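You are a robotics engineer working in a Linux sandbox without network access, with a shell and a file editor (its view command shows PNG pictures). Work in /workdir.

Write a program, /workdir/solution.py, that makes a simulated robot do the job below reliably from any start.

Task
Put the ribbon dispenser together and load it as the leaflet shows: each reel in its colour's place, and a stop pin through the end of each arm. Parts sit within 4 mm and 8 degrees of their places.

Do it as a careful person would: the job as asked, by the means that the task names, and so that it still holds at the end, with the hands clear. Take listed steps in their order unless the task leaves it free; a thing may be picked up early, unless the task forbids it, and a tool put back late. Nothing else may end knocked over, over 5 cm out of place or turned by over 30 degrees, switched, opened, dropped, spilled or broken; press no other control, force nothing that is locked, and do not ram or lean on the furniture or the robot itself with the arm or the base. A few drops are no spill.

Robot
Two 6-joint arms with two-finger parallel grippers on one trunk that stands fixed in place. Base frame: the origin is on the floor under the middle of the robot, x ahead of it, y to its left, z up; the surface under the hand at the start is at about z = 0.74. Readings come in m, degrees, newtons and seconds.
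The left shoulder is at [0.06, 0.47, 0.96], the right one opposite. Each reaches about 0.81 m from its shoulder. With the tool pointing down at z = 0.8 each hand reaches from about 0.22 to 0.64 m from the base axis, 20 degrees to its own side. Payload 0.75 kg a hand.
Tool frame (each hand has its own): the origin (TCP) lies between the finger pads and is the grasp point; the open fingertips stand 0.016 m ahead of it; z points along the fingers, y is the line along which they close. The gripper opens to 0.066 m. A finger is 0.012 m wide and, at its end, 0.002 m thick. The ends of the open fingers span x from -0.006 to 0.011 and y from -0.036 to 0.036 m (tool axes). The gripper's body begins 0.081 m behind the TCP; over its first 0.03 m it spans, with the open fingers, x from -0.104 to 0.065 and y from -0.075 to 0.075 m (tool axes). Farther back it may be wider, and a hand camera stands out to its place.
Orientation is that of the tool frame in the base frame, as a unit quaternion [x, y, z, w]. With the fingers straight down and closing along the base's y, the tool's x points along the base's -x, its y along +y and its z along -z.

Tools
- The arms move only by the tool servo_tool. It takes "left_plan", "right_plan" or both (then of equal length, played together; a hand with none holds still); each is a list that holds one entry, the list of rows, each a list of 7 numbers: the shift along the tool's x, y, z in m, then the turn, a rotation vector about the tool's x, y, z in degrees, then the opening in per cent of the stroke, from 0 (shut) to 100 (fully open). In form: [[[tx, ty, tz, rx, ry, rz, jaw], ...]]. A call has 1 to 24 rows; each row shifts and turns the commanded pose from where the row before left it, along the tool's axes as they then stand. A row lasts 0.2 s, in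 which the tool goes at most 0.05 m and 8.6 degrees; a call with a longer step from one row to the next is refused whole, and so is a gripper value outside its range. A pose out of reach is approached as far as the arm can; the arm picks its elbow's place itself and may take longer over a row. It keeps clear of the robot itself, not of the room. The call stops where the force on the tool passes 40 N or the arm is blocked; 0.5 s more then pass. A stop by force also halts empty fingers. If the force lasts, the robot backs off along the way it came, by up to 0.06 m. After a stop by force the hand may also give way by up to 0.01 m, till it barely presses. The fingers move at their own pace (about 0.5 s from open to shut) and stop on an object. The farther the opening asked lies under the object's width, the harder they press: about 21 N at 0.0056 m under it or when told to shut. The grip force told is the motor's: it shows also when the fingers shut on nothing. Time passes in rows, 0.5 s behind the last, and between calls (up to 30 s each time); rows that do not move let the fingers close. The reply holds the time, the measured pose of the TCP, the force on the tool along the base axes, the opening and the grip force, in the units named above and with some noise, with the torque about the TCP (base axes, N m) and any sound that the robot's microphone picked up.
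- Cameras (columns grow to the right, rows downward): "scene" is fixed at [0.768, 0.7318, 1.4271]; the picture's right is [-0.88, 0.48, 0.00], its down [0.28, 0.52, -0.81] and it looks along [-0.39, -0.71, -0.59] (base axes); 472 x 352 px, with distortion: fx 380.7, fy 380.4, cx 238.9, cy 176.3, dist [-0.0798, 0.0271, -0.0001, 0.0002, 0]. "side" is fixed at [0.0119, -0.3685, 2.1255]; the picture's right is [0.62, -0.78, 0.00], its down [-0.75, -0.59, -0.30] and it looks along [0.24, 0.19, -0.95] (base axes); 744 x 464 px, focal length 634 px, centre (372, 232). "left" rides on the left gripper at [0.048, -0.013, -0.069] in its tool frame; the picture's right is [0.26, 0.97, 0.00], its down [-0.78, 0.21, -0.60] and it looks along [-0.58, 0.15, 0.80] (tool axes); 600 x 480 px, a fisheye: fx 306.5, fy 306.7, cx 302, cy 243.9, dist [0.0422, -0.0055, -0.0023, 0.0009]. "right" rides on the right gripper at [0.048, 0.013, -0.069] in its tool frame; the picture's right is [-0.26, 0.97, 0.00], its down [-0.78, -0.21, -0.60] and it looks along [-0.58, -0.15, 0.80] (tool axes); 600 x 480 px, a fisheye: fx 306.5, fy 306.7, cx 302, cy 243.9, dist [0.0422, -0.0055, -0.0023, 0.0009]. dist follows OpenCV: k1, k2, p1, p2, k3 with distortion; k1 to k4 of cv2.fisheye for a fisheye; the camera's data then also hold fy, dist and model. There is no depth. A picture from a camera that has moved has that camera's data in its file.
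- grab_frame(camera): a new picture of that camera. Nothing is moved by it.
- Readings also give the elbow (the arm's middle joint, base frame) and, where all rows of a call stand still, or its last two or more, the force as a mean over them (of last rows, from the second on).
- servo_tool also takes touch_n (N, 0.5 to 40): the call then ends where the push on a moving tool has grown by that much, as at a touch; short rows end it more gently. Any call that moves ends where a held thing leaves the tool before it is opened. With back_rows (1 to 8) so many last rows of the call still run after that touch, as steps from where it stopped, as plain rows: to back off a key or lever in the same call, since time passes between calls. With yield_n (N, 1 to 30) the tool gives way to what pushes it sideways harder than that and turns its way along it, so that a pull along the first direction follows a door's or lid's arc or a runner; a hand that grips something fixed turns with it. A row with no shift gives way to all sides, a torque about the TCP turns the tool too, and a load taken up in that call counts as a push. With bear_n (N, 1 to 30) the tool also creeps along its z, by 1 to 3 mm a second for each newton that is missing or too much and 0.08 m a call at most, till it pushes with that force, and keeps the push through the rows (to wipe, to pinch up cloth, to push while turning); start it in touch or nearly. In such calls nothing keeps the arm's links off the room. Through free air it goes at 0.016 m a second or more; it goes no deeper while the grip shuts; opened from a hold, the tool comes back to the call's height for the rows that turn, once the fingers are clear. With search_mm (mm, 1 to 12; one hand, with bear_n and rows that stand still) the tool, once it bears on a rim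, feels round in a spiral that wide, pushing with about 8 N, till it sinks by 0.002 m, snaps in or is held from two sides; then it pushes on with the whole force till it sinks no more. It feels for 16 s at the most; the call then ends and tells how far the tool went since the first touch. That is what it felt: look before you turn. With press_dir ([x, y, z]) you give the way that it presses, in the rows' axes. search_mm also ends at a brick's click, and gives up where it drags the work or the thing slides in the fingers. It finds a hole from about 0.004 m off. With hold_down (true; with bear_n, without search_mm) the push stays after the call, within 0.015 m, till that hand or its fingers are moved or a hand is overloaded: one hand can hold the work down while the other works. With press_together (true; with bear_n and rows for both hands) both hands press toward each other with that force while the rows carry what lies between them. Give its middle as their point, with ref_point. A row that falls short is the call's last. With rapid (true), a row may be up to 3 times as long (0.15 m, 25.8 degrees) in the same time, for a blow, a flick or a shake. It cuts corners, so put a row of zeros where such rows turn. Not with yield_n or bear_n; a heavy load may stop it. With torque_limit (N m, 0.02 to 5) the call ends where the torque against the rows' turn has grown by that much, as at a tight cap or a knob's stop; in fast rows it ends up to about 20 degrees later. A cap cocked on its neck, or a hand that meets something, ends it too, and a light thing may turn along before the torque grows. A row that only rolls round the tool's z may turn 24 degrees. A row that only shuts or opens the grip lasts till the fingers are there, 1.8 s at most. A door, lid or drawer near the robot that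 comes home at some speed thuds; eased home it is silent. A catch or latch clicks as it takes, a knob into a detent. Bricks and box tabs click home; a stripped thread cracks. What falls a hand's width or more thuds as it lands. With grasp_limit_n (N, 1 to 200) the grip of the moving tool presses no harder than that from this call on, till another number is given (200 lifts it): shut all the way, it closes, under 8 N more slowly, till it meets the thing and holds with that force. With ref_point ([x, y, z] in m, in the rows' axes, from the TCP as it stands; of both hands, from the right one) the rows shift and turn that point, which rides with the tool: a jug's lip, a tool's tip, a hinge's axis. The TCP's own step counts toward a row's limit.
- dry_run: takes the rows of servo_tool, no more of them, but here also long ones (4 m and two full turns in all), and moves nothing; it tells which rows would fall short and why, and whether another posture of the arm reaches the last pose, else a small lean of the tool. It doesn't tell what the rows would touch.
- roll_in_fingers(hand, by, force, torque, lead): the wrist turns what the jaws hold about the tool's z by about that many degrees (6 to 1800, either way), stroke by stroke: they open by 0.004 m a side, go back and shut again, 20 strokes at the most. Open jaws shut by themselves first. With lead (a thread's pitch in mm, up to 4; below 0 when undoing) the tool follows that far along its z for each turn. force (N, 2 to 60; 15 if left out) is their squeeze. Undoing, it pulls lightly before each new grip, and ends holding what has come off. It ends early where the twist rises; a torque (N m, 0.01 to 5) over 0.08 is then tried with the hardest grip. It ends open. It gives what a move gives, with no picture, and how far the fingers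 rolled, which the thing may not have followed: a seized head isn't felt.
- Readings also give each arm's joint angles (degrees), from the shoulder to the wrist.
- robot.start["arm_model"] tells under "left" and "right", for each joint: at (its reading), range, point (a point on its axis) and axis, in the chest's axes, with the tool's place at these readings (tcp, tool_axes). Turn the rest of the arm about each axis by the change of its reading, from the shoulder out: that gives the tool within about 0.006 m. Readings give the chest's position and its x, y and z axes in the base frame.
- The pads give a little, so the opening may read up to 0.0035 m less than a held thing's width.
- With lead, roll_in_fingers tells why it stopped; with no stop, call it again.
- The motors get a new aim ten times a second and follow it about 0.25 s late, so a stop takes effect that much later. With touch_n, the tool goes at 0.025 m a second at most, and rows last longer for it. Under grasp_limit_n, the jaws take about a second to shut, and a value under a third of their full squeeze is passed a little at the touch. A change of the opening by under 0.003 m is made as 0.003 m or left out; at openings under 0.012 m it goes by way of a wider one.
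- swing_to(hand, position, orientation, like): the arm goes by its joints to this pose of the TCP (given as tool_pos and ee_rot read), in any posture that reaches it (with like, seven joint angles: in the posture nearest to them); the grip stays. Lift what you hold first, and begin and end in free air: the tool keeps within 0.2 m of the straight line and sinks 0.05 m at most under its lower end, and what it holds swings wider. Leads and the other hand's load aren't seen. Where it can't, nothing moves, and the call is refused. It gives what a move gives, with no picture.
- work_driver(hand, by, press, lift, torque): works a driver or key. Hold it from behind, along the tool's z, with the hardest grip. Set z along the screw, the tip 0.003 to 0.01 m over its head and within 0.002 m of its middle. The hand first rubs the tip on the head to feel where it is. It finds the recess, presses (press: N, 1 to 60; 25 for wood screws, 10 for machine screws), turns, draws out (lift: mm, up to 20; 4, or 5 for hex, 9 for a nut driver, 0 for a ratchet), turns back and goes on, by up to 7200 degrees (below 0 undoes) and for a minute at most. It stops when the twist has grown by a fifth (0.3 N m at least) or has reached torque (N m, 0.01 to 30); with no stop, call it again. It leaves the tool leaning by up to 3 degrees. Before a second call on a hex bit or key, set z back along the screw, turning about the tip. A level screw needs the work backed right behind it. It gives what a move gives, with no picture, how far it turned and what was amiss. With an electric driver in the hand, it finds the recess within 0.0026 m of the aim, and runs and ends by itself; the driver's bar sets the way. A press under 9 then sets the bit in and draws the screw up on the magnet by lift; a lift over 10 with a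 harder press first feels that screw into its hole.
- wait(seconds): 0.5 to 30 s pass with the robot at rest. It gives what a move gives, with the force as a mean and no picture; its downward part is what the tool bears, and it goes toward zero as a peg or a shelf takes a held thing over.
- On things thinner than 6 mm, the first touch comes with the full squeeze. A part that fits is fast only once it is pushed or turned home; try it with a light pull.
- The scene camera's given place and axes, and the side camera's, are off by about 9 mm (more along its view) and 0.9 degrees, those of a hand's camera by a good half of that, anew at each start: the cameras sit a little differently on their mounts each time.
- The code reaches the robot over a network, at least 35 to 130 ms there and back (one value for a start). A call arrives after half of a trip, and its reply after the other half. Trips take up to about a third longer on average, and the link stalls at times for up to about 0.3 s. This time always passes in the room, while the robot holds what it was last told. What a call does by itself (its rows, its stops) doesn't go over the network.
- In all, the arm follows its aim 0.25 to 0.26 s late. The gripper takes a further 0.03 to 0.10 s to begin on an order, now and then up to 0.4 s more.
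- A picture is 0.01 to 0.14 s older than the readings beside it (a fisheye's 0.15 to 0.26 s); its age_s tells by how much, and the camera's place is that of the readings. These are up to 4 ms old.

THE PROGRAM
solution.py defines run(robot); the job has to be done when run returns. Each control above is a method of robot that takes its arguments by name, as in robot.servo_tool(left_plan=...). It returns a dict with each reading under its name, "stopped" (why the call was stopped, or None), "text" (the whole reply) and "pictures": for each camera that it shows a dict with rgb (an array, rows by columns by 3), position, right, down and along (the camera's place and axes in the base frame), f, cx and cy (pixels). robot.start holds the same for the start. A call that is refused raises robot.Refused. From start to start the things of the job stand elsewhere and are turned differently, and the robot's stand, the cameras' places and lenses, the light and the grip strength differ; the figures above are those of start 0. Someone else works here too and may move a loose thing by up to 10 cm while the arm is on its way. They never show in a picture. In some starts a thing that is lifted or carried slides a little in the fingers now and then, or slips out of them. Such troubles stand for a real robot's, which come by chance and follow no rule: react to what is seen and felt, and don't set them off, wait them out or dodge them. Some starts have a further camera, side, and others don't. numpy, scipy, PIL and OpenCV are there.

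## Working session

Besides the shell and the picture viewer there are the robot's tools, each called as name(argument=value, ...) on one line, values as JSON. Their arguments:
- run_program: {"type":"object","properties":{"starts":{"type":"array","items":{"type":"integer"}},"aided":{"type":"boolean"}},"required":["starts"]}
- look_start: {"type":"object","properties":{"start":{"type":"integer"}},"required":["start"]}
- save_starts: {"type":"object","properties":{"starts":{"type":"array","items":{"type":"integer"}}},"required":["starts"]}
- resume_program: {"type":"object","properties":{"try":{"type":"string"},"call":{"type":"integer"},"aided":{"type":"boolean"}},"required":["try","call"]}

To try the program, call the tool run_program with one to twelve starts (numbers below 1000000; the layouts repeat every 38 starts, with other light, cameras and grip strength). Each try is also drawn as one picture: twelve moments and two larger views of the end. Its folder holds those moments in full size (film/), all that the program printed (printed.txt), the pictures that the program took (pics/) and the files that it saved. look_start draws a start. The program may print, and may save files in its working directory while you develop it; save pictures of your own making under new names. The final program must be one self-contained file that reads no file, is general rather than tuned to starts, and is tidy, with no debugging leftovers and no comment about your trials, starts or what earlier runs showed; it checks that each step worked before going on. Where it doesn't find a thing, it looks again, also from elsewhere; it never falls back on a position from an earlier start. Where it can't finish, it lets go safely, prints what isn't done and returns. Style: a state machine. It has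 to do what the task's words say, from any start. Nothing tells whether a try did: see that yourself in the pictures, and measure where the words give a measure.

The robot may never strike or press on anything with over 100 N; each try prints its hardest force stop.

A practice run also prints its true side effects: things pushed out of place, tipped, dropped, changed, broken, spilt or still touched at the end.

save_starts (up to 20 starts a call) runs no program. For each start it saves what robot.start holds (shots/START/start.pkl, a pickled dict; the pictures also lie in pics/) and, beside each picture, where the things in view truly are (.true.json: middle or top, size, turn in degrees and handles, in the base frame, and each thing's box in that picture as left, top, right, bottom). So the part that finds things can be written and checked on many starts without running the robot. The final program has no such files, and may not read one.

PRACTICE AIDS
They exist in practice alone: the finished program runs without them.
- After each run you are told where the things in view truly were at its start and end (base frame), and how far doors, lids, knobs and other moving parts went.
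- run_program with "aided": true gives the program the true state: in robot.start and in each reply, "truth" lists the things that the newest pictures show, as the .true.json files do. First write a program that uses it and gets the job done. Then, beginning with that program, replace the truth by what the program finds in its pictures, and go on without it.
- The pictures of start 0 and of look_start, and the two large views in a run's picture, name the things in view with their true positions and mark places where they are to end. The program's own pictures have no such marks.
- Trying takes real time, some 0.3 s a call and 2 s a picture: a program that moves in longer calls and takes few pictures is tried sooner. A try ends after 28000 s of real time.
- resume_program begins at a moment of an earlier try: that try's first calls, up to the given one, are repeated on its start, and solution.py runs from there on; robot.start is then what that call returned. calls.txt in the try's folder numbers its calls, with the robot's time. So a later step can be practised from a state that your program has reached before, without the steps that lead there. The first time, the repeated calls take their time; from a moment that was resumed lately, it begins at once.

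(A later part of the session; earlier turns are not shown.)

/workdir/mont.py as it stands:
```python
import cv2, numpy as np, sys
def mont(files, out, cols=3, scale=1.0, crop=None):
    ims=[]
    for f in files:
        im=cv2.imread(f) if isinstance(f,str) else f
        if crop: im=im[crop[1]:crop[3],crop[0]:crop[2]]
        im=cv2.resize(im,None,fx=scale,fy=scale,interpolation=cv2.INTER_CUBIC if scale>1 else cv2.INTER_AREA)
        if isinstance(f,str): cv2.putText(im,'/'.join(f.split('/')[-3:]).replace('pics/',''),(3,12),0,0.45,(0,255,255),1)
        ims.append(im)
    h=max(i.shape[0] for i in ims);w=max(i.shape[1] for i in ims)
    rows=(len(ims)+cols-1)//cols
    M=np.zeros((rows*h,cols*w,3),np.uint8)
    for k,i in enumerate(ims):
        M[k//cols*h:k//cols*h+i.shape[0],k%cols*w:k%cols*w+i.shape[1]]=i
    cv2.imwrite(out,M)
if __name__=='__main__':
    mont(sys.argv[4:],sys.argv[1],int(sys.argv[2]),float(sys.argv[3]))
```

run_program(starts=[380,381,383,384,386,387,389,391,392,393,394,398])

```text
start 380: the program ran to its end; ended at 1232 s after 859 calls; force stops 0; side effects: none; picture: runs/058_start380/film.png
truly, at the start (base frame, m): dispenser foot middle [0.445, 0.018, 0.754], turned 83.0 degrees; dispenser upright middle [0.49, 0.341, 0.81], turned -87.0 degrees; ribbon reel middle [0.376, 0.421, 0.77], turned -87.0 degrees; ribbon reel middle [0.302, -0.364, 0.77], turned -89.0 degrees; ribbon reel middle [0.281, 0.34, 0.77], turned -28.0 degrees; ribbon reel middle [0.385, -0.362, 0.77], turned -89.0 degrees; ribbon reel middle [0.301, 0.245, 0.77], turned -87.0 degrees; ribbon reel middle [0.297, -0.192, 0.77], turned -89.0 degrees; ribbon reel middle [0.292, 0.417, 0.77], turned -87.0 degrees; ribbon reel middle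 [0.385, 0.249, 0.77], turned -87.0 degrees; ribbon reel middle [0.342, -0.278, 0.77], turned -95.0 degrees; ribbon reel middle [0.381, -0.19, 0.77], turned -89.0 degrees; stop pin middle [0.52, -0.197, 0.761], turned -89.0 degrees; stop pin middle [0.522, -0.247, 0.761], turned -89.0 degrees; stop pin middle [0.523, -0.297, 0.761], turned -89.0 degrees; stop pin middle [0.524, -0.347, 0.761], turned -89.0 degrees
truly, at the end (base frame, m): dispenser foot middle [0.346, 0.011, 0.754], turned 89.0 degrees; dispenser upright middle [0.346, 0.011, 0.814], turned -91.0 degrees; ribbon reel middle [0.296, 0.034, 0.81], turned 179.0 degrees; ribbon reel middle [0.297, 0.059, 0.81], turned -1.0 degrees; ribbon reel middle [0.297, 0.084, 0.81], turned -1.0 degrees; ribbon reel middle [0.295, -0.009, 0.81], turned -1.0 degrees; ribbon reel middle [0.295, -0.035, 0.81], turned 179.0 degrees; ribbon reel middle [0.294, -0.06, 0.81], turned -1.0 degrees; ribbon reel middle [0.396, 0.032, 0.855], turned 179.0 degrees; ribbon reel middle [0.397, 0.057, 0.855], turned 179.0 degrees; ribbon reel middle [0.395, -0.012, 0.855], turned -1.0 degrees; ribbon reel middle [0.394, -0.037, 0.855], turned -1.0 degrees; stop pin middle [0.294, -0.081, 0.819], turned -61.0 degrees; stop pin middle [0.397, 0.078, 0.864], turned -70.0 degrees; stop pin middle [0.394, -0.058, 0.864], turned 22.0 degrees; stop pin middle [0.298, 0.105, 0.819], turned 30.0 degrees
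undone: []

start 381: the program ran to its end; ended at 1238 s after 789 calls; force stops 0; side effects: none; picture: runs/058_start381/film.png
truly, at the start (base frame, m): dispenser foot middle [0.46, 0.015, 0.754], turned -108.0 degrees; dispenser upright middle [0.509, 0.348, 0.81], turned -95.0 degrees; ribbon reel middle [0.407, 0.444, 0.77], turned -95.0 degrees; ribbon reel middle [0.3, -0.364, 0.77], turned -92.0 degrees; ribbon reel middle [0.344, 0.372, 0.77], turned 47.0 degrees; ribbon reel middle [0.384, -0.366, 0.77], turned -92.0 degrees; ribbon reel middle [0.308, 0.28, 0.77], turned -95.0 degrees; ribbon reel middle [0.305, -0.192, 0.77], turned -92.0 degrees; ribbon reel middle [0.323, 0.451, 0.77], turned -95.0 degrees; ribbon reel middle [0.392, 0.272, 0.77], turned -95.0 degrees; ribbon reel middle [0.348, -0.281, 0.77], turned -135.0 degrees; ribbon reel middle [0.389, -0.194, 0.77], turned -92.0 degrees; stop pin middle [0.528, -0.209, 0.761], turned -92.0 degrees; stop pin middle [0.526, -0.259, 0.761], turned -92.0 degrees; stop pin middle [0.525, -0.309, 0.761], turned -92.0 degrees; stop pin middle [0.523, -0.359, 0.761], turned -92.0 degrees
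truly, at the end (base frame, m): dispenser foot middle [0.356, 0.009, 0.754], turned -92.0 degrees; dispenser upright middle [0.356, 0.009, 0.814], turned -92.0 degrees; ribbon reel middle [0.307, 0.032, 0.81], turned 178.0 degrees; ribbon reel middle [0.308, 0.057, 0.81], turned -2.0 degrees; ribbon reel middle [0.309, 0.083, 0.81], turned -2.0 degrees; ribbon reel middle [0.305, -0.011, 0.81], turned -2.0 degrees; ribbon reel middle [0.305, -0.036, 0.81], turned 178.0 degrees; ribbon reel middle [0.303, -0.061, 0.81], turned -2.0 degrees; ribbon reel middle [0.407, 0.029, 0.855], turned 178.0 degrees; ribbon reel middle [0.408, 0.054, 0.855], turned 178.0 degrees; ribbon reel middle [0.405, -0.015, 0.855], turned -3.0 degrees; ribbon reel middle [0.404, -0.04, 0.855], turned -2.0 degrees; stop pin middle [0.302, -0.082, 0.819], turned -66.0 degrees; stop pin middle [0.409, 0.074, 0.864], turned -76.0 degrees; stop pin middle [0.403, -0.061, 0.864], turned -66.0 degrees; stop pin middle [0.31, 0.104, 0.819], turned -64.0 degrees
In the state take_reel: the pink does not show where it should be.
undone: []

start 383: the program ran to its end; ended at 1210 s after 792 calls; force stops 0; side effects: none; picture: runs/058_start383/film.png
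truly, at the start (base frame, m): dispenser foot middle [0.454, 0.007, 0.754], turned -118.0 degrees; dispenser upright middle [0.502, 0.342, 0.81], turned -90.0 degrees; ribbon reel middle [0.392, 0.428, 0.77], turned -90.0 degrees; ribbon reel middle [0.307, -0.371, 0.77], turned -90.0 degrees; ribbon reel middle [0.344, 0.348, 0.77], turned -140.0 degrees; ribbon reel middle [0.391, -0.371, 0.771], turned -90.0 degrees; ribbon reel middle [0.308, 0.256, 0.77], turned -90.0 degrees; ribbon reel middle [0.307, -0.199, 0.77], turned -90.0 degrees; ribbon reel middle [0.308, 0.428, 0.77], turned -90.0 degrees; ribbon reel middle [0.392, 0.256, 0.77], turned -90.0 degrees; ribbon reel middle [0.331, -0.283, 0.77], turned -29.0 degrees; ribbon reel middle [0.391, -0.199, 0.77], turned -90.0 degrees; stop pin middle [0.53, -0.21, 0.761], turned -90.0 degrees; stop pin middle [0.53, -0.26, 0.761], turned -90.0 degrees; stop pin middle [0.53, -0.31, 0.761], turned -90.0 degrees; stop pin middle [0.53, -0.36, 0.761], turned -90.0 degrees
truly, at the end (base frame, m): dispenser foot middle [0.358, 0.011, 0.754], turned -93.0 degrees; dispenser upright middle [0.358, 0.01, 0.814], turned -93.0 degrees; ribbon reel middle [0.309, 0.035, 0.81], turned 177.0 degrees; ribbon reel middle [0.311, 0.06, 0.81], turned -3.0 degrees; ribbon reel middle [0.312, 0.085, 0.81], turned 177.0 degrees; ribbon reel middle [0.307, -0.008, 0.81], turned -3.0 degrees; ribbon reel middle [0.305, -0.033, 0.81], turned 177.0 degrees; ribbon reel middle [0.304, -0.059, 0.81], turned -3.0 degrees; ribbon reel middle [0.409, 0.029, 0.855], turned 177.0 degrees; ribbon reel middle [0.41, 0.054, 0.855], turned 177.0 degrees; ribbon reel middle [0.407, -0.014, 0.855], turned -3.0 degrees; ribbon reel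 middle [0.405, -0.04, 0.855], turned -3.0 degrees; stop pin middle [0.404, -0.06, 0.864], turned 7.0 degrees; stop pin middle [0.313, 0.106, 0.819], turned 24.0 degrees; stop pin middle [0.412, 0.075, 0.864], turned 27.0 degrees; stop pin middle [0.303, -0.08, 0.819], turned 37.0 degrees
In the state take_reel: the orange does not show where it should be.
undone: []

start 384: the program ran to its end; ended at 1416 s after 976 calls; force stops 0; side effects: none; picture: runs/058_start384/film.png
truly, at the start (base frame, m): dispenser foot middle [0.489, -0.058, 0.754], turned -10.0 degrees; dispenser upright middle [0.541, 0.263, 0.81], turned -87.0 degrees; ribbon reel middle [0.426, 0.344, 0.77], turned -87.0 degrees; ribbon reel middle [0.364, -0.463, 0.77], turned -91.0 degrees; ribbon reel middle [0.347, 0.253, 0.77], turned -87.0 degrees; ribbon reel middle [0.448, -0.464, 0.77], turned -91.0 degrees; ribbon reel middle [0.351, 0.167, 0.77], turned -87.0 degrees; ribbon reel middle [0.368, -0.291, 0.77], turned -91.0 degrees; ribbon reel middle [0.342, 0.339, 0.77], turned -87.0 degrees; ribbon reel middle [0.435, 0.172, 0.77], turned -87.0 degrees; ribbon reel middle [0.422, -0.377, 0.77], turned 64.0 degrees; ribbon reel middle [0.452, -0.292, 0.77], turned -91.0 degrees; stop pin middle [0.591, -0.307, 0.761], turned -91.0 degrees; stop pin middle [0.59, -0.357, 0.761], turned -91.0 degrees; stop pin middle [0.589, -0.407, 0.761], turned -91.0 degrees; stop pin middle [0.587, -0.456, 0.761], turned -91.0 degrees
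truly, at the end (base frame, m): dispenser foot middle [0.401, -0.014, 0.754], turned -90.0 degrees; dispenser upright middle [0.4, -0.014, 0.814], turned -90.0 degrees; ribbon reel middle [0.35, 0.007, 0.81], turned -180.0 degrees; ribbon reel middle [0.35, 0.032, 0.81], turned 0.0 degrees; ribbon reel middle [0.35, 0.058, 0.81], turned 180.0 degrees; ribbon reel middle [0.35, -0.036, 0.81], turned 0.0 degrees; ribbon reel middle [0.351, -0.061, 0.81], turned 0.0 degrees; ribbon reel middle [0.351, -0.086, 0.81], turned 0.0 degrees; ribbon reel middle [0.45, 0.008, 0.855], turned -180.0 degrees; ribbon reel middle [0.45, 0.033, 0.855], turned -180.0 degrees; ribbon reel middle [0.451, -0.035, 0.855], turned -180.0 degrees; ribbon reel middle [0.451, -0.06, 0.855], turned 0.0 degrees; stop pin middle [0.349, 0.079, 0.819], turned -42.0 degrees; stop pin middle [0.45, 0.054, 0.864], turned -38.0 degrees; reel and pin board middle [0.483, -0.379, 0.749], turned -91.0 degrees; reel board middle [0.465, 0.259, 0.749], turned -87.0 degrees
undone: []

start 386: the program ran to its end; ended at 1030 s after 701 calls; force stops 4, the hardest at 59 N; side effects: rr brown is still touched; rr pin1 is still touched; picture: runs/058_start386/film.png
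truly, at the start (base frame, m): dispenser foot middle [0.557, -0.001, 0.754], turned -171.0 degrees; dispenser upright middle [0.507, 0.279, 0.81], turned -90.0 degrees; ribbon reel middle [0.397, 0.365, 0.77], turned -90.0 degrees; ribbon reel middle [0.324, -0.471, 0.77], turned -88.0 degrees; ribbon reel middle [0.313, 0.278, 0.77], turned -90.0 degrees; ribbon reel middle [0.408, -0.469, 0.77], turned -88.0 degrees; ribbon reel middle [0.313, 0.192, 0.77], turned -90.0 degrees; ribbon reel middle [0.319, -0.299, 0.77], turned -88.0 degrees; ribbon reel middle [0.313, 0.364, 0.77], turned -90.0 degrees; ribbon reel middle [0.397, 0.193, 0.77], turned -90.0 degrees; ribbon reel middle [0.377, -0.391, 0.77], turned -23.0 degrees; ribbon reel middle [0.403, -0.297, 0.77], turned -88.0 degrees; stop pin middle [0.542, -0.303, 0.761], turned -88.0 degrees; stop pin middle [0.544, -0.353, 0.761], turned -88.0 degrees; stop pin middle [0.545, -0.403, 0.761], turned -88.0 degrees; stop pin middle [0.547, -0.453, 0.761], turned -88.0 degrees
truly, at the end (base frame, m): dispenser foot middle [0.359, 0.002, 0.754], turned -90.0 degrees; dispenser upright middle [0.359, 0.001, 0.814], turned -90.0 degrees; ribbon reel middle [0.396, 0.365, 0.77], turned -90.0 degrees; ribbon reel middle [0.324, -0.471, 0.77], turned -88.0 degrees; ribbon reel middle [0.313, 0.279, 0.77], turned -90.0 degrees; ribbon reel middle [0.408, -0.469, 0.77], turned -89.0 degrees; ribbon reel middle [0.313, 0.193, 0.77], turned -90.0 degrees; ribbon reel middle [0.318, -0.299, 0.77], turned -88.0 degrees; ribbon reel middle [0.409, 0.021, 0.856], turned 179.0 degrees; ribbon reel middle [0.409, 0.046, 0.857], turned 178.0 degrees; ribbon reel middle [0.409, -0.022, 0.855], turned -2.0 degrees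; ribbon reel middle [0.408, -0.047, 0.854], turned 1.0 degrees; stop pin middle [0.409, 0.067, 0.866], turned -56.0 degrees; stop pin middle [0.409, -0.069, 0.872], turned 29.0 degrees; stop pin middle [0.545, -0.403, 0.761], turned -88.0 degrees; stop pin middle [0.546, -0.453, 0.761], turned -88.0 degrees
In the state take_reel: the brown does not show where it should be.
In the state fit_pin: the second pin has stuck.
In the state fit_pin: the second pin has stuck.
In the state fit_pin: the second pin has stuck.
In the state fit_pin: the second pin has stuck.
In the state put_down: the right hand is blocked.
In the state fit_pin: the second pin has stuck.
In the state fit_pin: the upright does not show where it should be.
In the state fit_pin: the second pin has stuck.
In the state fit_pin: the second pin has stuck.
In the state put_down: the right hand is blocked.
In the state fit_pin: the second pin has stuck.
undone: ['second pin', 'yellow', 'green', 'orange', 'blue', 'red', 'purple', 'third pin', 'fourth pin']

start 387: the program ran to its end; ended at 1180 s after 726 calls; force stops 0; side effects: none; picture: runs/058_start387/film.png
truly, at the start (base frame, m): dispenser foot middle [0.457, 0.042, 0.754], turned -167.0 degrees; dispenser upright middle [0.493, 0.36, 0.81], turned -91.0 degrees; ribbon reel middle [0.385, 0.449, 0.77], turned -91.0 degrees; ribbon reel middle [0.299, -0.33, 0.77], turned -97.0 degrees; ribbon reel middle [0.299, 0.364, 0.77], turned -91.0 degrees; ribbon reel middle [0.382, -0.34, 0.77], turned -97.0 degrees; ribbon reel middle [0.297, 0.278, 0.77], turned -91.0 degrees; ribbon reel middle [0.321, -0.159, 0.77], turned -97.0 degrees; ribbon reel middle [0.301, 0.45, 0.77], turned -91.0 degrees; ribbon reel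 middle [0.381, 0.277, 0.77], turned -91.0 degrees; ribbon reel middle [0.402, -0.265, 0.77], turned -150.0 degrees; ribbon reel middle [0.404, -0.17, 0.77], turned -97.0 degrees; stop pin middle [0.541, -0.198, 0.761], turned -97.0 degrees; stop pin middle [0.534, -0.248, 0.761], turned -97.0 degrees; stop pin middle [0.528, -0.297, 0.761], turned -97.0 degrees; stop pin middle [0.522, -0.347, 0.761], turned -97.0 degrees
truly, at the end (base frame, m): dispenser foot middle [0.354, 0.009, 0.754], turned -92.0 degrees; dispenser upright middle [0.354, 0.008, 0.814], turned -92.0 degrees; ribbon reel middle [0.305, 0.031, 0.81], turned 178.0 degrees; ribbon reel middle [0.305, 0.056, 0.81], turned -2.0 degrees; ribbon reel middle [0.306, 0.082, 0.81], turned 178.0 degrees; ribbon reel middle [0.303, -0.012, 0.81], turned -2.0 degrees; ribbon reel middle [0.302, -0.037, 0.81], turned 178.0 degrees; ribbon reel middle [0.302, -0.062, 0.81], turned -2.0 degrees; ribbon reel middle [0.404, 0.028, 0.855], turned 178.0 degrees; ribbon reel middle [0.405, 0.054, 0.855], turned 178.0 degrees; ribbon reel middle [0.403, -0.015, 0.855], turned 178.0 degrees; ribbon reel middle [0.403, -0.04, 0.855], turned -2.0 degrees; stop pin middle [0.301, -0.083, 0.819], turned -9.0 degrees; stop pin middle [0.406, 0.075, 0.864], turned 10.0 degrees; stop pin middle [0.307, 0.103, 0.819], turned 10.0 degrees; stop pin middle [0.402, -0.061, 0.864], turned 21.0 degrees
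undone: []

start 389: the program ran to its end; ended at 1108 s after 712 calls; force stops 0; side effects: none; picture: runs/058_start389/film.png
truly, at the start (base frame, m): dispenser foot middle [0.439, 0.035, 0.754], turned 161.0 degrees; dispenser upright middle [0.489, 0.306, 0.81], turned -87.0 degrees; ribbon reel middle [0.375, 0.386, 0.77], turned -87.0 degrees; ribbon reel middle [0.307, -0.421, 0.77], turned -90.0 degrees; ribbon reel middle [0.325, 0.295, 0.77], turned 159.0 degrees; ribbon reel middle [0.391, -0.421, 0.77], turned -90.0 degrees; ribbon reel middle [0.299, 0.211, 0.77], turned -87.0 degrees; ribbon reel middle [0.307, -0.249, 0.77], turned -90.0 degrees; ribbon reel middle [0.291, 0.382, 0.77], turned -87.0 degrees; ribbon reel middle [0.383, 0.215, 0.77], turned -87.0 degrees; ribbon reel middle [0.355, -0.334, 0.77], turned -55.0 degrees; ribbon reel middle [0.391, -0.249, 0.77], turned -90.0 degrees; stop pin middle [0.53, -0.26, 0.761], turned -90.0 degrees; stop pin middle [0.53, -0.31, 0.761], turned -90.0 degrees; stop pin middle [0.53, -0.36, 0.761], turned -90.0 degrees; stop pin middle [0.53, -0.41, 0.761], turned -90.0 degrees
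truly, at the end (base frame, m): dispenser foot middle [0.353, 0.001, 0.754], turned 91.0 degrees; dispenser upright middle [0.353, 0.001, 0.814], turned -89.0 degrees; ribbon reel middle [0.303, 0.022, 0.81], turned -179.0 degrees; ribbon reel middle [0.303, 0.047, 0.81], turned 1.0 degrees; ribbon reel middle [0.302, 0.072, 0.81], turned -179.0 degrees; ribbon reel middle [0.304, -0.022, 0.81], turned 1.0 degrees; ribbon reel middle [0.304, -0.047, 0.81], turned 2.0 degrees; ribbon reel middle [0.304, -0.072, 0.81], turned 2.0 degrees; ribbon reel middle [0.403, 0.023, 0.855], turned -179.0 degrees; ribbon reel middle [0.402, 0.048, 0.855], turned -179.0 degrees; ribbon reel middle [0.404, -0.02, 0.855], turned 1.0 degrees; ribbon reel middle [0.404, -0.045, 0.855], turned 1.0 degrees; stop pin middle [0.403, 0.069, 0.864], turned -59.0 degrees; stop pin middle [0.302, 0.093, 0.819], turned -58.0 degrees; stop pin middle [0.305, -0.093, 0.819], turned -46.0 degrees; stop pin middle [0.404, -0.066, 0.864], turned 30.0 degrees
undone: []

start 391: the program ran to its end; ended at 1362 s after 883 calls; force stops 0; side effects: none; picture: runs/058_start391/film.png
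truly, at the start (base frame, m): dispenser foot middle [0.468, 0.046, 0.754], turned -8.0 degrees; dispenser upright middle [0.498, 0.348, 0.81], turned -89.0 degrees; ribbon reel middle [0.387, 0.432, 0.77], turned -89.0 degrees; ribbon reel middle [0.307, -0.371, 0.77], turned -90.0 degrees; ribbon reel middle [0.263, 0.34, 0.767], turned -51.0 degrees; ribbon reel middle [0.391, -0.371, 0.77], turned -90.0 degrees; ribbon reel middle [0.305, 0.259, 0.77], turned -89.0 degrees; ribbon reel middle [0.307, -0.199, 0.77], turned -90.0 degrees; ribbon reel middle [0.303, 0.431, 0.77], turned -89.0 degrees; ribbon reel middle [0.389, 0.26, 0.77], turned -89.0 degrees; ribbon reel middle [0.419, -0.286, 0.77], turned 101.0 degrees; ribbon reel middle [0.391, -0.199, 0.77], turned -90.0 degrees; stop pin middle [0.53, -0.21, 0.761], turned -90.0 degrees; stop pin middle [0.53, -0.26, 0.761], turned -90.0 degrees; stop pin middle [0.53, -0.31, 0.761], turned -90.0 degrees; stop pin middle [0.53, -0.36, 0.761], turned -90.0 degrees
truly, at the end (base frame, m): dispenser foot middle [0.356, 0.005, 0.754], turned -88.0 degrees; dispenser upright middle [0.356, 0.005, 0.814], turned -88.0 degrees; ribbon reel middle [0.306, 0.025, 0.81], turned -178.0 degrees; ribbon reel middle [0.305, 0.05, 0.81], turned 2.0 degrees; ribbon reel middle [0.304, 0.075, 0.81], turned -178.0 degrees; ribbon reel middle [0.307, -0.018, 0.81], turned 2.0 degrees; ribbon reel middle [0.308, -0.044, 0.81], turned -177.0 degrees; ribbon reel middle [0.309, -0.069, 0.81], turned 2.0 degrees; ribbon reel middle [0.406, 0.028, 0.855], turned -178.0 degrees; ribbon reel middle [0.404, 0.053, 0.855], turned -178.0 degrees; ribbon reel middle [0.407, -0.015, 0.855], turned -178.0 degrees; ribbon reel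 middle [0.408, -0.04, 0.855], turned 2.0 degrees; stop pin middle [0.403, 0.074, 0.864], turned 13.0 degrees; stop pin middle [0.409, -0.061, 0.864], turned 12.0 degrees; stop pin middle [0.303, 0.096, 0.819], turned 23.0 degrees; stop pin middle [0.31, -0.09, 0.819], turned 32.0 degrees
undone: []

start 392: the program ran to its end; ended at 1266 s after 828 calls; force stops 0; side effects: none; picture: runs/058_start392/film.png
truly, at the start (base frame, m): dispenser foot middle [0.508, -0.1, 0.754], turned -59.0 degrees; dispenser upright middle [0.542, 0.247, 0.81], turned -89.0 degrees; ribbon reel middle [0.43, 0.331, 0.77], turned -89.0 degrees; ribbon reel middle [0.348, -0.462, 0.77], turned -92.0 degrees; ribbon reel middle [0.322, 0.256, 0.77], turned 105.0 degrees; ribbon reel middle [0.432, -0.466, 0.771], turned -92.0 degrees; ribbon reel middle [0.35, 0.157, 0.77], turned -89.0 degrees; ribbon reel middle [0.356, -0.291, 0.77], turned -92.0 degrees; ribbon reel middle [0.346, 0.329, 0.77], turned -89.0 degrees; ribbon reel middle [0.434, 0.159, 0.77], turned -89.0 degrees; ribbon reel middle [0.38, -0.378, 0.77], turned 109.0 degrees; ribbon reel middle [0.44, -0.294, 0.77], turned -92.0 degrees; stop pin middle [0.578, -0.311, 0.761], turned -92.0 degrees; stop pin middle [0.576, -0.361, 0.761], turned -92.0 degrees; stop pin middle [0.574, -0.411, 0.761], turned -92.0 degrees; stop pin middle [0.572, -0.461, 0.761], turned -92.0 degrees
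truly, at the end (base frame, m): dispenser foot middle [0.4, -0.009, 0.754], turned -87.0 degrees; dispenser upright middle [0.4, -0.009, 0.814], turned -87.0 degrees; ribbon reel middle [0.349, 0.01, 0.81], turned -177.0 degrees; ribbon reel middle [0.348, 0.035, 0.81], turned -177.0 degrees; ribbon reel middle [0.346, 0.06, 0.81], turned 3.0 degrees; ribbon reel middle [0.352, -0.033, 0.81], turned 3.0 degrees; ribbon reel middle [0.353, -0.058, 0.81], turned -177.0 degrees; ribbon reel middle [0.354, -0.083, 0.81], turned 3.0 degrees; ribbon reel middle [0.449, 0.015, 0.855], turned -177.0 degrees; ribbon reel middle [0.447, 0.04, 0.855], turned -177.0 degrees; ribbon reel middle [0.451, -0.028, 0.855], turned -177.0 degrees; ribbon reel middle [0.453, -0.053, 0.855], turned 3.0 degrees; stop pin middle [0.454, -0.073, 0.864], turned 11.0 degrees; stop pin middle [0.355, -0.105, 0.819], turned 17.0 degrees; stop pin middle [0.446, 0.061, 0.864], turned -54.0 degrees; stop pin middle [0.345, 0.081, 0.819], turned -40.0 degrees
undone: []

start 393: the program ran to its end; ended at 1159 s after 776 calls; force stops 0; side effects: none; picture: runs/058_start393/film.png
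truly, at the start (base frame, m): dispenser foot middle [0.471, 0.067, 0.754], turned -69.0 degrees; dispenser upright middle [0.496, 0.372, 0.81], turned -91.0 degrees; ribbon reel middle [0.387, 0.46, 0.77], turned -91.0 degrees; ribbon reel middle [0.323, -0.396, 0.77], turned -82.0 degrees; ribbon reel middle [0.302, 0.375, 0.77], turned -91.0 degrees; ribbon reel middle [0.406, -0.385, 0.771], turned -82.0 degrees; ribbon reel middle [0.3, 0.289, 0.77], turned -91.0 degrees; ribbon reel middle [0.299, -0.226, 0.77], turned -82.0 degrees; ribbon reel middle [0.303, 0.461, 0.77], turned -91.0 degrees; ribbon reel middle [0.384, 0.288, 0.77], turned -91.0 degrees; ribbon reel middle [0.46, -0.302, 0.77], turned -94.0 degrees; ribbon reel middle [0.383, -0.215, 0.77], turned -82.0 degrees; stop pin middle [0.522, -0.206, 0.761], turned -82.0 degrees; stop pin middle [0.529, -0.256, 0.761], turned -82.0 degrees; stop pin middle [0.535, -0.305, 0.761], turned -82.0 degrees; stop pin middle [0.542, -0.355, 0.761], turned -82.0 degrees
truly, at the end (base frame, m): dispenser foot middle [0.349, 0.005, 0.754], turned -88.0 degrees; dispenser upright middle [0.349, 0.005, 0.814], turned -88.0 degrees; ribbon reel middle [0.298, 0.025, 0.81], turned -178.0 degrees; ribbon reel middle [0.298, 0.05, 0.81], turned 2.0 degrees; ribbon reel middle [0.296, 0.074, 0.81], turned -178.0 degrees; ribbon reel middle [0.3, -0.019, 0.81], turned 2.0 degrees; ribbon reel middle [0.301, -0.044, 0.81], turned 3.0 degrees; ribbon reel middle [0.302, -0.069, 0.81], turned 3.0 degrees; ribbon reel middle [0.398, 0.029, 0.855], turned -178.0 degrees; ribbon reel middle [0.397, 0.054, 0.855], turned -178.0 degrees; ribbon reel middle [0.4, -0.014, 0.855], turned -178.0 degrees; ribbon reel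 middle [0.401, -0.039, 0.855], turned 2.0 degrees; stop pin middle [0.303, -0.09, 0.819], turned 12.0 degrees; stop pin middle [0.403, -0.06, 0.864], turned 22.0 degrees; stop pin middle [0.295, 0.096, 0.819], turned 31.0 degrees; reel board middle [0.42, 0.373, 0.749], turned -91.0 degrees
undone: []

start 394: the program ran to its end; ended at 1278 s after 829 calls; force stops 0; side effects: none; picture: runs/058_start394/film.png
truly, at the start (base frame, m): dispenser foot middle [0.482, 0.059, 0.754], turned -162.0 degrees; dispenser upright middle [0.507, 0.321, 0.81], turned -91.0 degrees; ribbon reel middle [0.398, 0.409, 0.77], turned -91.0 degrees; ribbon reel middle [0.316, -0.434, 0.77], turned -86.0 degrees; ribbon reel middle [0.346, 0.326, 0.77], turned -101.0 degrees; ribbon reel middle [0.399, -0.428, 0.77], turned -86.0 degrees; ribbon reel middle [0.311, 0.239, 0.77], turned -91.0 degrees; ribbon reel middle [0.304, -0.262, 0.77], turned -86.0 degrees; ribbon reel middle [0.314, 0.411, 0.77], turned -91.0 degrees; ribbon reel middle [0.395, 0.237, 0.77], turned -91.0 degrees; ribbon reel middle [0.45, -0.339, 0.77], turned 40.0 degrees; ribbon reel middle [0.387, -0.256, 0.77], turned -86.0 degrees; stop pin middle [0.527, -0.257, 0.761], turned -86.0 degrees; stop pin middle [0.53, -0.307, 0.761], turned -86.0 degrees; stop pin middle [0.534, -0.357, 0.761], turned -86.0 degrees; stop pin middle [0.537, -0.407, 0.761], turned -86.0 degrees
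truly, at the end (base frame, m): dispenser foot middle [0.348, -0.001, 0.754], turned -93.0 degrees; dispenser upright middle [0.348, -0.001, 0.814], turned -93.0 degrees; ribbon reel middle [0.3, 0.023, 0.81], turned 177.0 degrees; ribbon reel middle [0.301, 0.048, 0.81], turned -3.0 degrees; ribbon reel middle [0.302, 0.073, 0.81], turned 177.0 degrees; ribbon reel middle [0.298, -0.02, 0.81], turned -3.0 degrees; ribbon reel middle [0.296, -0.045, 0.81], turned 178.0 degrees; ribbon reel middle [0.295, -0.07, 0.81], turned -2.0 degrees; ribbon reel middle [0.399, 0.019, 0.855], turned 177.0 degrees; ribbon reel middle [0.4, 0.044, 0.855], turned 177.0 degrees; ribbon reel middle [0.397, -0.024, 0.855], turned -3.0 degrees; ribbon reel middle [0.396, -0.049, 0.855], turned -3.0 degrees; stop pin middle [0.294, -0.092, 0.819], turned -59.0 degrees; stop pin middle [0.302, 0.095, 0.819], turned -59.0 degrees; stop pin middle [0.402, 0.065, 0.864], turned -48.0 degrees; reel and pin board middle [0.426, -0.339, 0.749], turned -86.0 degrees
undone: []

start 398: the program ran to its end; ended at 1271 s after 832 calls; force stops 0; side effects: none; picture: runs/058_start398/film.png
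truly, at the start (base frame, m): dispenser foot middle [0.444, 0.004, 0.754], turned 179.0 degrees; dispenser upright middle [0.499, 0.347, 0.81], turned -86.0 degrees; ribbon reel middle [0.383, 0.425, 0.77], turned -86.0 degrees; ribbon reel middle [0.299, -0.362, 0.77], turned -92.0 degrees; ribbon reel middle [0.292, 0.33, 0.77], turned 30.0 degrees; ribbon reel middle [0.383, -0.365, 0.77], turned -92.0 degrees; ribbon reel middle [0.312, 0.247, 0.77], turned -86.0 degrees; ribbon reel middle [0.306, -0.19, 0.77], turned -92.0 degrees; ribbon reel middle [0.299, 0.418, 0.77], turned -86.0 degrees; ribbon reel middle [0.396, 0.253, 0.77], turned -86.0 degrees; ribbon reel middle [0.46, -0.298, 0.77], turned 72.0 degrees; ribbon reel middle [0.39, -0.194, 0.77], turned -92.0 degrees; stop pin middle [0.528, -0.21, 0.761], turned -92.0 degrees; stop pin middle [0.526, -0.26, 0.761], turned -92.0 degrees; stop pin middle [0.525, -0.31, 0.761], turned -92.0 degrees; stop pin middle [0.523, -0.36, 0.761], turned -92.0 degrees
truly, at the end (base frame, m): dispenser foot middle [0.358, 0.001, 0.754], turned 93.0 degrees; dispenser upright middle [0.358, 0.001, 0.814], turned -87.0 degrees; ribbon reel middle [0.307, 0.02, 0.81], turned -177.0 degrees; ribbon reel middle [0.305, 0.045, 0.81], turned 3.0 degrees; ribbon reel middle [0.304, 0.07, 0.81], turned 3.0 degrees; ribbon reel middle [0.309, -0.023, 0.81], turned 3.0 degrees; ribbon reel middle [0.311, -0.048, 0.81], turned -176.0 degrees; ribbon reel middle [0.312, -0.073, 0.81], turned 3.0 degrees; ribbon reel middle [0.407, 0.026, 0.855], turned -177.0 degrees; ribbon reel middle [0.405, 0.051, 0.855], turned -177.0 degrees; ribbon reel middle [0.409, -0.017, 0.855], turned 3.0 degrees; ribbon reel middle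 [0.41, -0.042, 0.855], turned 3.0 degrees; stop pin middle [0.303, 0.092, 0.819], turned -71.0 degrees; stop pin middle [0.411, -0.063, 0.864], turned -70.0 degrees; stop pin middle [0.404, 0.072, 0.864], turned -73.0 degrees; stop pin middle [0.313, -0.095, 0.819], turned 31.0 degrees
undone: []
```

```bash
cd /workdir && n=$(grep -n "STATE take_pin 5" runs/058_start386/log.txt | head -1 | cut -d: -f1); sed -n "$n,\$p" runs/058_start386/log.txt | sed "s/{'stops so far[^}]*}//; s/ foot:[0-9./]*//g" | cut -c1-175 | head -120
```

```text
STATE take_pin 5 at call 318, t=518.6, cpu=48
  view 316 l upright:0.85/23/1 first pin:0.88/21/1 blue:1.00/24/1 pink:0.87/24/1 cream:0.70/11/0 teal:0.43/6/1 brown:0.68/7/1
   [319] 524.3 servo l n=24  p=[0.2525, 0.4082, 1.0438] F=[0.0, -0.7, -2.7] w=0.0659  
   [320] 525.5 servo l n=3  p=[0.2503, 0.4208, 1.0511] F=[0.7, -1.2, 0.4] w=0.0659  
   [321] 531.2 servo r n=24  p=[0.5374, -0.3323, 0.9018] F=[6.3, 2.6, -1.4] w=0.03  
   [322] 533.2 servo r n=7  p=[0.5416, -0.3521, 0.8311] F=[0.6, -0.4, 2.7] w=0.03  
  view 324 r second pin:0.81/19/6 second pin:0.86/19/1 fourth pin:0.87/18/9 third pin:0.92/5/1
   [325] 536.1 servo r n=3  p=[0.5405, -0.3524, 0.8038] F=[1.8, 0.0, 2.4] w=0.03  
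   [326] 537.8 servo r n=5  p=[0.5401, -0.3515, 0.7808] F=[1.4, 0.5, 1.4] w=0.03  
   [327] 538.8 servo r n=2  p=[0.5409, -0.3533, 0.7798] F=[0.1, 0.6, 1.6] w=0.03  
    trim [-1.03 -0.42  0.57  0.02 -0.15 -0.09] -> [-0.04  0.74 -1.01  0.18 -0.17 -0.07]
   [328] 540.0 servo r n=2  p=[0.5396, -0.3522, 0.7784] F=[-0.6, -1.1, 2.2] w=0.03  
    trim [-0.04  0.74 -1.01  0.18 -0.17 -0.07] -> [-2.13  0.42 -1.5  -0.41  0.23  0.42]
   [329] 541.0 servo r n=2  p=[0.5403, -0.352, 0.7793] F=[3.9, 1.0, -3.2] w=0.03  
    trim [-2.13  0.42 -1.5  -0.41  0.23  0.42] -> [-1.27 -0.1  -0.93 -0.32  0.51  0.29]
   [330] 542.3 servo r n=2  p=[0.5417, -0.3531, 0.7819] F=[5.9, 0.8, -3.3] w=0.03  
    trim [-1.27 -0.1  -0.93 -0.32  0.51  0.29] -> [ 1.49  0.16  0.7  -0.56  1.44  0.05]
   [331] 543.3 servo r n=2  p=[0.5419, -0.3535, 0.7812] F=[6.2, 2.5, -3.5] w=0.03  
    trim [ 1.49  0.16  0.7  -0.56  1.44  0.05] -> [ 1.41  0.45 -0.07 -0.16  0.99 -0.13]
   [332] 544.4 servo r n=1 {'grasp_limit_n': 200} p=[0.5417, -0.3533, 0.7812] F=[5.0, 3.0, -0.1] w=0.0108  
   [333] 546.5 servo r n=7  p=[0.5415, -0.3536, 0.8212] F=[0.3, 1.2, -3.4] w=0.011  
in hand second pin 0 [-2.39 -0.2   1.43  0.47  1.   -0.  ] 0.011
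STATE fit_pin 5 at call 336, t=549.1, cpu=49
  view 335 r second pin:0.86/27/2 fourth pin:0.93/18/5 third pin:1.00/5/1
   [337] 554.4 servo r n=23  p=[0.4087, -0.067, 0.9244] F=[0.7, 0.3, -2.8] w=0.011  
  view 339 r upright:0.67/27/4 second pin:0.71/27/3 second pin:0.71/27/0 brown:0.80/27/2
   [340] 558.6 servo r n=8  p=[0.408, -0.0663, 0.9022] F=[1.2, 0.8, 2.5] w=0.011  
    lined [ 1.27  0.3  -1.21] [ 1.14 -0.1   0.71]
  view 342 r upright:0.76/24/2 second pin:0.72/26/1 second pin:0.71/25/1 brown:0.87/19/1
   [343] 562.8 servo r n=9  p=[0.4078, -0.0669, 0.898] F=[-3.2, -2.6, 1.6] w=0.011  
    lined [ 1.99 -0.45  2.53] [1.79 0.53 2.05]
  view 345 r upright:0.86/24/4 second pin:0.77/26/0 second pin:0.79/25/0 brown:0.82/17/2
   [346] 567.1 servo r n=9  p=[0.4103, -0.0658, 0.901] F=[0.7, -0.1, 1.4] w=0.011  
    lined [-1.28 -0.36 -0.22] [1.23 0.3  1.86]
  view 348 r upright:0.75/25/2 second pin:0.74/26/1 second pin:0.74/26/0 brown:0.85/19/1
   [349] 571.3 servo r n=9  p=[0.4101, -0.0659, 0.9008] F=[1.1, 0.5, 2.1] w=0.011  
    lined [-0.71  0.02  0.28] [0.92 0.24 1.77]
  view 351 r upright:0.79/24/1 second pin:0.77/26/1 second pin:0.77/25/0 brown:0.83/18/0
   [352] 575.5 servo r n=9  p=[0.4087, -0.0668, 0.9006] F=[1.3, 0.1, 2.1] w=0.011  
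    lined [0.79 0.84 0.72] [1.   0.48 1.73]
  view 354 r upright:0.77/23/1 second pin:0.72/26/0 second pin:0.74/25/0 brown:0.88/17/1
   [355] 579.7 servo r n=9  p=[0.4087, -0.0657, 0.9012] F=[1.0, 1.0, 2.0] w=0.011  
    lined [ 0.6  -0.59  0.41] [1.05 0.37 1.54]
  view 357 r upright:0.77/24/1 second pin:0.74/26/0 second pin:0.76/25/0 brown:0.83/18/0
   [358] 583.8 servo r n=9  p=[0.409, -0.0666, 0.9013] F=[0.9, 0.6, 1.9] w=0.011  
    lined [ 0.09 -1.76 -0.62] [1.02 0.56 1.29]
  view 360 r upright:0.57/25/3 second pin:0.73/26/0 second pin:0.70/25/0 brown:0.38/20/1
   [361] 588.1 servo r n=9  p=[0.4093, -0.0687, 0.8997] F=[1.3, 1.1, 2.4] w=0.011  
    lined [-0.27  0.25  0.94] [0.87 0.65 1.5 ]
  view 363 r upright:0.54/23/1 second pin:0.77/25/1 second pin:0.77/25/1 brown:0.29/17/1 upright:0.54/23/1
   [364] 591.5 servo r n=5  p=[0.4094, -0.0681, 0.8979] F=[-2.0, -3.1, 5.4] w=0.011  
tried [-0.   -0.02 -1.62]
  view 366 r upright:0.74/24/4 second pin:0.79/22/0 second pin:0.85/22/1 brown:0.84/15/1
   [367] 595.8 servo r n=9  p=[0.409, -0.068, 0.9005] F=[1.2, 0.7, 2.7] w=0.011  
    lined [0.03 1.44 0.46] [0.77 0.9  1.42]
  view 369 r upright:0.76/24/5 second pin:0.80/25/1 second pin:0.82/25/1 brown:0.77/17/2
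   [370] 600.1 servo r n=9  p=[0.4084, -0.0664, 0.9013] F=[0.2, 0.9, 2.0] w=0.011  
    lined [ 0.65  0.51 -0.11] [0.91 1.   1.25]
  view 372 r upright:0.79/24/2 second pin:0.77/26/0 second pin:0.79/25/1 brown:0.86/18/1
   [373] 604.2 servo r n=9  p=[0.4094, -0.066, 0.9014] F=[0.8, 0.6, 1.9] w=0.011  
    lined [-0.63  0.07 -0.48] [0.66 1.   1.04]
  view 375 r upright:0.73/24/1 second pin:0.72/26/0 second pin:0.71/25/0 brown:0.86/19/1
   [376] 608.4 servo r n=9  p=[0.4086, -0.0668, 0.8988] F=[-1.8, -1.9, 1.7] w=0.011  
    lined [0.45 0.86 1.86] [0.72 1.28 1.59]
  view 378 r upright:0.74/24/2 second pin:0.79/25/0 second pin:0.82/25/1 brown:0.85/16/1
   [379] 612.7 servo r n=9  p=[0.4092, -0.0645, 0.9017] F=[-0.6, -1.1, 1.4] w=0.011  
    lined [ 0.01 -0.83 -0.66] [0.6  0.84 1.26]
  view 381 r upright:0.78/25/1 second pin:0.77/26/0 second pin:0.79/25/1 brown:0.84/19/1
   [382] 616.7 servo r n=9  p=[0.4069, -0.0664, 0.8989] F=[-2.2, -2.1, 1.3] w=0.011  
    lined [2.04 0.66 1.83] [1.26 1.1  1.75]
  view 384 r upright:0.78/23/1 second pin:0.84/25/1 brown:0.82/17/1
   [385] 620.7 servo r n=9  p=[0.4067, -0.0657, 0.898] F=[-3.7, -2.7, 1.1] w=0.011  
    lined [ 1.23 -0.62  2.4 ] [2.01 1.08 2.5 ]
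  view 387 r upright:0.79/23/1 second pin:0.90/25/0 brown:0.86/17/1
   [388] 624.7 servo r n=9  p=[0.4093, -0.0679, 0.8987] F=[-2.9, -4.4, 0.7] w=0.011  
    lined [-0.05  1.75  1.75] [2.01 1.74 3.07]
  view 390 r upright:0.76/24/2 second pin:0.80/25/0 second pin:0.80/25/1 brown:0.87/15/1
   [391] 628.9 servo r n=9  p=[0.4114, -0.0663, 0.901] F=[-0.1, -0.2, 2.3] w=0.011  
    lined [-2.17  0.46 -0.14] [1.27 1.8  2.93]
  view 393 r upright:0.78/24/2 second pin:0.77/25/0 second pin:0.77/25/0 brown:0.88/17/1
   [394] 633.0 servo r n=9  p=[0.41, -0.0652, 0.9022] F=[0.0, -0.8, 1.3] w=0.011  
    lined [-0.82 -0.54 -1.12] [0.96 1.57 2.46]
  view 396 r upright:0.70/25/1 second pin:0.71/25/0 second pin:0.71/25/0 brown:0.86/19/0
   [397] 637.2 servo r n=9  p=[0.4099, -0.0653, 0.9008] F=[0.5, -0.1, 2.3] w=0.011  
    lined [-0.64 -0.63  0.02] [0.75 1.35 2.39]
  view 399 r upright:0.81/25/0 second pin:0.76/25/0 second pin:0.82/25/0 brown:0.89/19/0
   [400] 640.4 servo r n=5  p=[0.4098, -0.0653, 0.8972] F=[-0.7, -2.8, 6.0] w=0.011  
tried [ 0.15 -0.2  -1.72]
  view 402 r upright:0.70/23/3 second pin:0.85/22/1 brown:0.91/15/1
   [403] 643.3 servo r n=3  p=[0.4102, -0.065, 0.896] F=[0.4, -1.9, 11.9] w=0.011  
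sunk [ 0.1  -0.2  -1.83] [-0.31 -0.06] -0.32
  view 405 r upright:0.87/23/5 second pin:0.85/22/0 brown:0.82/15/2
   [406] 646.1 servo r n=3  p=[0.4104, -0.065, 0.8961] F=[-2.1, -3.1, 8.9] w=0.011  
sunk [ 0.15 -0.22 -2.09] [-0.14 -0.34] -0.38
  view 408 r upright:0.85/23/5 second pin:0.85/22/1 brown:0.82/15/2
   [409] 649.1 servo r n=3  p=[0.4102, -0.0649, 0.8959] F=[-7.7, -7.5, 6.8] w=0.011  
sunk [ 0.13 -0.3  -2.14] [-0.21 -0.59] -0.65
  view 411 r upright:0.75/24/2 second pin:0.85/22/1 brown:0.79/15/3
   [412] 652.0 servo r n=3  p=[0.4104, -0.0642, 0.8959] F=[-7.5, -8.7, 6.2] w=0.011  
sunk [ 0.12 -0.39 -2.18] [-0.2  -0.36] -0.73
TROUBLE fit_pin 5 the second pin has stuck
  view 414 r upright:0.80/23/3 second pin:0.84/23/1 brown:0.73/15/2
   [415] 655.4 servo r n=5  p=[0.4101, -0.0635, 0.9232] F=[1.1, -0.3, -3.8] w=0.011  
STATE fit_pin 5 at call 416, t=656.5, cpu=62
   [417] 657.6 servo r n=2  p=[0.41, -0.0644, 0.9227] F=[-4.0, -4.8, -0.1] w=0.011  
  view 419 r upright:0.73/27/5 second pin:0.82/26/0 brown:0.81/26/1
   [420] 661.2 servo r n=8  p=[0.4082, -0.0659, 0.9015] F=[0.0, 0.1, 2.9] w=0.011  
    lined [ 2.07  1.44 -0.46] [1.81 1.14 0.9 ]
  view 422 r upright:0.72/24/5 second pin:0.72/26/0 second pin:0.74/25/0 brown:0.90/17/1
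   [423] 665.4 servo r n=9  p=[0.4105, -0.0644, 0.9003] F=[0.8, 0.1, 1.6] w=0.011  
    lined [-0.65  0.24  0.54] [1.52 1.04 0.99]
  view 425 r upright:0.58/24/4 second pin:0.77/26/1 second pin:0.79/25/0 brown:0.81/18/14
   [426] 669.5 servo r n=9  p=[0.4099, -0.0636, 0.899] F=[0.9, 1.0, 1.2] w=0.011  
    lined [ 0.2  -1.14  1.73] [1.51 0.73 1.51]
  view 428 r upright:0.77/25/6 second pin:0.70/26/0 second pin:0.72/26/0 second pin:0.77/26/0 brown:0.76/18/1
   [429] 673.7 servo r n=9  p=[0.4109, -0.0647, 0.9008] F=[0.9, 0.1, 1.7] w=0.011  
    lined [-0.8  -0.36  0.2 ] [1.18 0.75 1.42]
  view 431 r upright:0.76/25/3 second pin:0.73/26/0 second pin:0.73/26/0 brown:0.89/18/1
   [432] 677.6 servo r n=9  p=[0.4105, -0.0654, 0.9004] F=[-0.3, -0.1, 1.7] w=0.011  
    lined [-0.34  0.4   0.4 ] [1.   0.86 1.45]
```

```bash
cd /workdir && n=$(grep -n "STATE take_pin 5" runs/058_start386/log.txt | head -1 | cut -d: -f1); sed -n "$n,\$p" runs/058_start386/log.txt | grep "tried\|sunk\|TROUBLE\|STATE\|stopped in" | sed "s/{'stops so far[^,]*,//" | cut -c1-130 | tail -n +10; python3 sh.py cols=3 sc=0.8 crop=300,200,900,800 058_start386:363 366 402 414 2>&1 | tail -1; cat sh.py
```

```text
STATE fit_pin 5 at call 416, t=656.5, cpu=62
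tried [ 0.07 -0.11 -2.03]
sunk [ 0.14 -0.29 -2.19] [-0.24 -0.29] -0.65
sunk [-0.07 -0.34 -1.8 ] [-0.34  0.09] -0.38
sunk [ 0.26 -0.41 -2.51] [-0.03 -0.69] -0.6
sunk [ 0.09 -0.3  -2.2 ] [ 0.05 -0.37] -0.71
TROUBLE fit_pin 5 the second pin has stuck
STATE fit_pin 5 at call 451, t=697.2, cpu=66
tried [-0.18 -0.28 -2.01]
sunk [ 0.03 -0.32 -2.24] [-0.31 -0.47] -0.72
sunk [ 0.03 -0.35 -2.18] [-0.19 -0.42] -0.87
sunk [ 0.12 -0.4  -2.22] [-0.17 -0.52] -0.99
sunk [ 0.1  -0.42 -2.07] [-0.03 -0.16] -0.88
TROUBLE fit_pin 5 the second pin has stuck
STATE fit_pin 5 at call 477, t=725.8, cpu=69
tried [ 0.11 -0.14 -1.81]
sunk [ 0.2  -0.3  -1.97] [-0.15 -0.  ] -0.57
sunk [ 0.17 -0.33 -2.  ] [-0.03 -0.22] -0.51
sunk [ 0.15 -0.32 -2.14] [-0.04 -0.53] -0.63
sunk [ 0.04 -0.37 -1.73] [-0.07 -0.04] -0.23
TROUBLE fit_pin 5 the second pin has stuck
STATE put_down 5 at call 517, t=773.5, cpu=75
   [523] 788.5 servo r n=4  p=[0.4061, -0.4753, 0.7913] F=[-1.5, 2.2, 5.6] w=0.011  the hardest at 59 N', 'stopped in row 4 (right
   [524] 790.0 servo r n=2  p=[0.4062, -0.4754, 0.7912] F=[-1.5, 0.9, 5.1] w=0.011  the hardest at 59 N', 'stopped in row 2 (right
TROUBLE put_down 5 the right hand is blocked
STATE fit_pin 5 at call 526, t=792.2, cpu=76
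tried [ 0.12 -0.35 -1.92]
sunk [ 0.19 -0.33 -2.06] [-0.27  0.52] -0.13
sunk [ 0.33 -0.36 -2.36] [-0.33  0.34] 0.17
sunk [ 0.22 -0.36 -2.3 ] [-0.37  0.44] 0.31
sunk [ 0.2  -0.3  -2.16] [-0.51  0.22] 0.59
TROUBLE fit_pin 5 the second pin has stuck
STATE fit_pin 5 at call 565, t=845.6, cpu=81
TROUBLE fit_pin 5 the upright does not show where it should be
STATE search 5 at call 569, t=850.0, cpu=82
STATE fit_pin 5 at call 574, t=862.1, cpu=84
tried [ 0.28 -0.16 -2.  ]
sunk [ 0.28 -0.37 -2.06] [-0.3   0.85] 0.8
sunk [ 0.21 -0.33 -2.35] [-0.14  0.14] 0.98
sunk [ 0.1  -0.33 -2.21] [-0.04  0.47] 1.22
sunk [ 0.16 -0.33 -2.29] [-0.18  0.04] 1.28
TROUBLE fit_pin 5 the second pin has stuck
STATE fit_pin 5 at call 605, t=904.0, cpu=88
tried [ 0.12 -0.3  -2.29]
sunk [-0.24 -0.34 -2.23] [-0.05  0.89] 1.11
sunk [-0.19 -0.33 -2.04] [-0.1   0.76] 1.7
sunk [ 0.08 -0.3  -2.12] [-0.15  0.13] 1.74
sunk [ 0.28 -0.33 -2.46] [-0.21 -0.26] 1.44
TROUBLE fit_pin 5 the second pin has stuck
STATE put_down 5 at call 645, t=949.8, cpu=92
   [651] 966.2 servo r n=4  p=[0.3588, -0.4434, 0.7906] F=[-0.7, 1.3, 4.0] w=0.011  the hardest at 59 N', 'stopped in row 4 (right
   [652] 967.8 servo r n=2  p=[0.3595, -0.4425, 0.7904] F=[-0.6, 1.1, 4.2] w=0.011  the hardest at 59 N', 'stopped in row 2 (right
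TROUBLE put_down 5 the right hand is blocked
STATE fit_pin 5 at call 654, t=970.1, cpu=97
tried [-0.01  0.03 -2.1 ]
sunk [-0.08 -0.1  -2.33] [0.41 0.18] 1.39
sunk [-0.11 -0.14 -2.37] [ 0.35 -0.13] 1.42
sunk [-0.11 -0.2  -2.41] [ 0.2  -0.31] 1.27
sunk [-0.25 -0.28 -2.43] [-0.02  0.  ] 1.38
TROUBLE fit_pin 5 the second pin has stuck
STATE recover 5 at call 701, t=1030.1, cpu=101
import sys,glob,cv2
from mont import mont
# usage: sh.py [cols= sc= crop=] RUN:n RUN:n n ...   (RUN like 033_start8 or 033)
a=sys.argv[1:]; crop=None; sc=0.42; cols=3; ims=[]
for x in a:
    if '=' in x:
        k,v=x.split('=')
        if k=='crop': crop=[int(t) for t in v.split(',')]
        if k=='sc': sc=float(v)
        if k=='cols': cols=int(v)
        continue
    if ':' in x: r,x=x.split(':'); d=sorted(glob.glob('/workdir/runs/%s'%r)+glob.glob('/workdir/runs/%s_*'%r))[-1]
    im=cv2.imread(f'{d}/o{int(x):04d}.jpg')
    if crop: im=im[crop[1]:crop[3],crop[0]:crop[2]].copy()
    cv2.putText(im,x,(5,30),0,1,(0,255,255),2); ims.append(im)
mont(ims,'/workdir/v/a.png',min(cols,len(ims)),sc)
```

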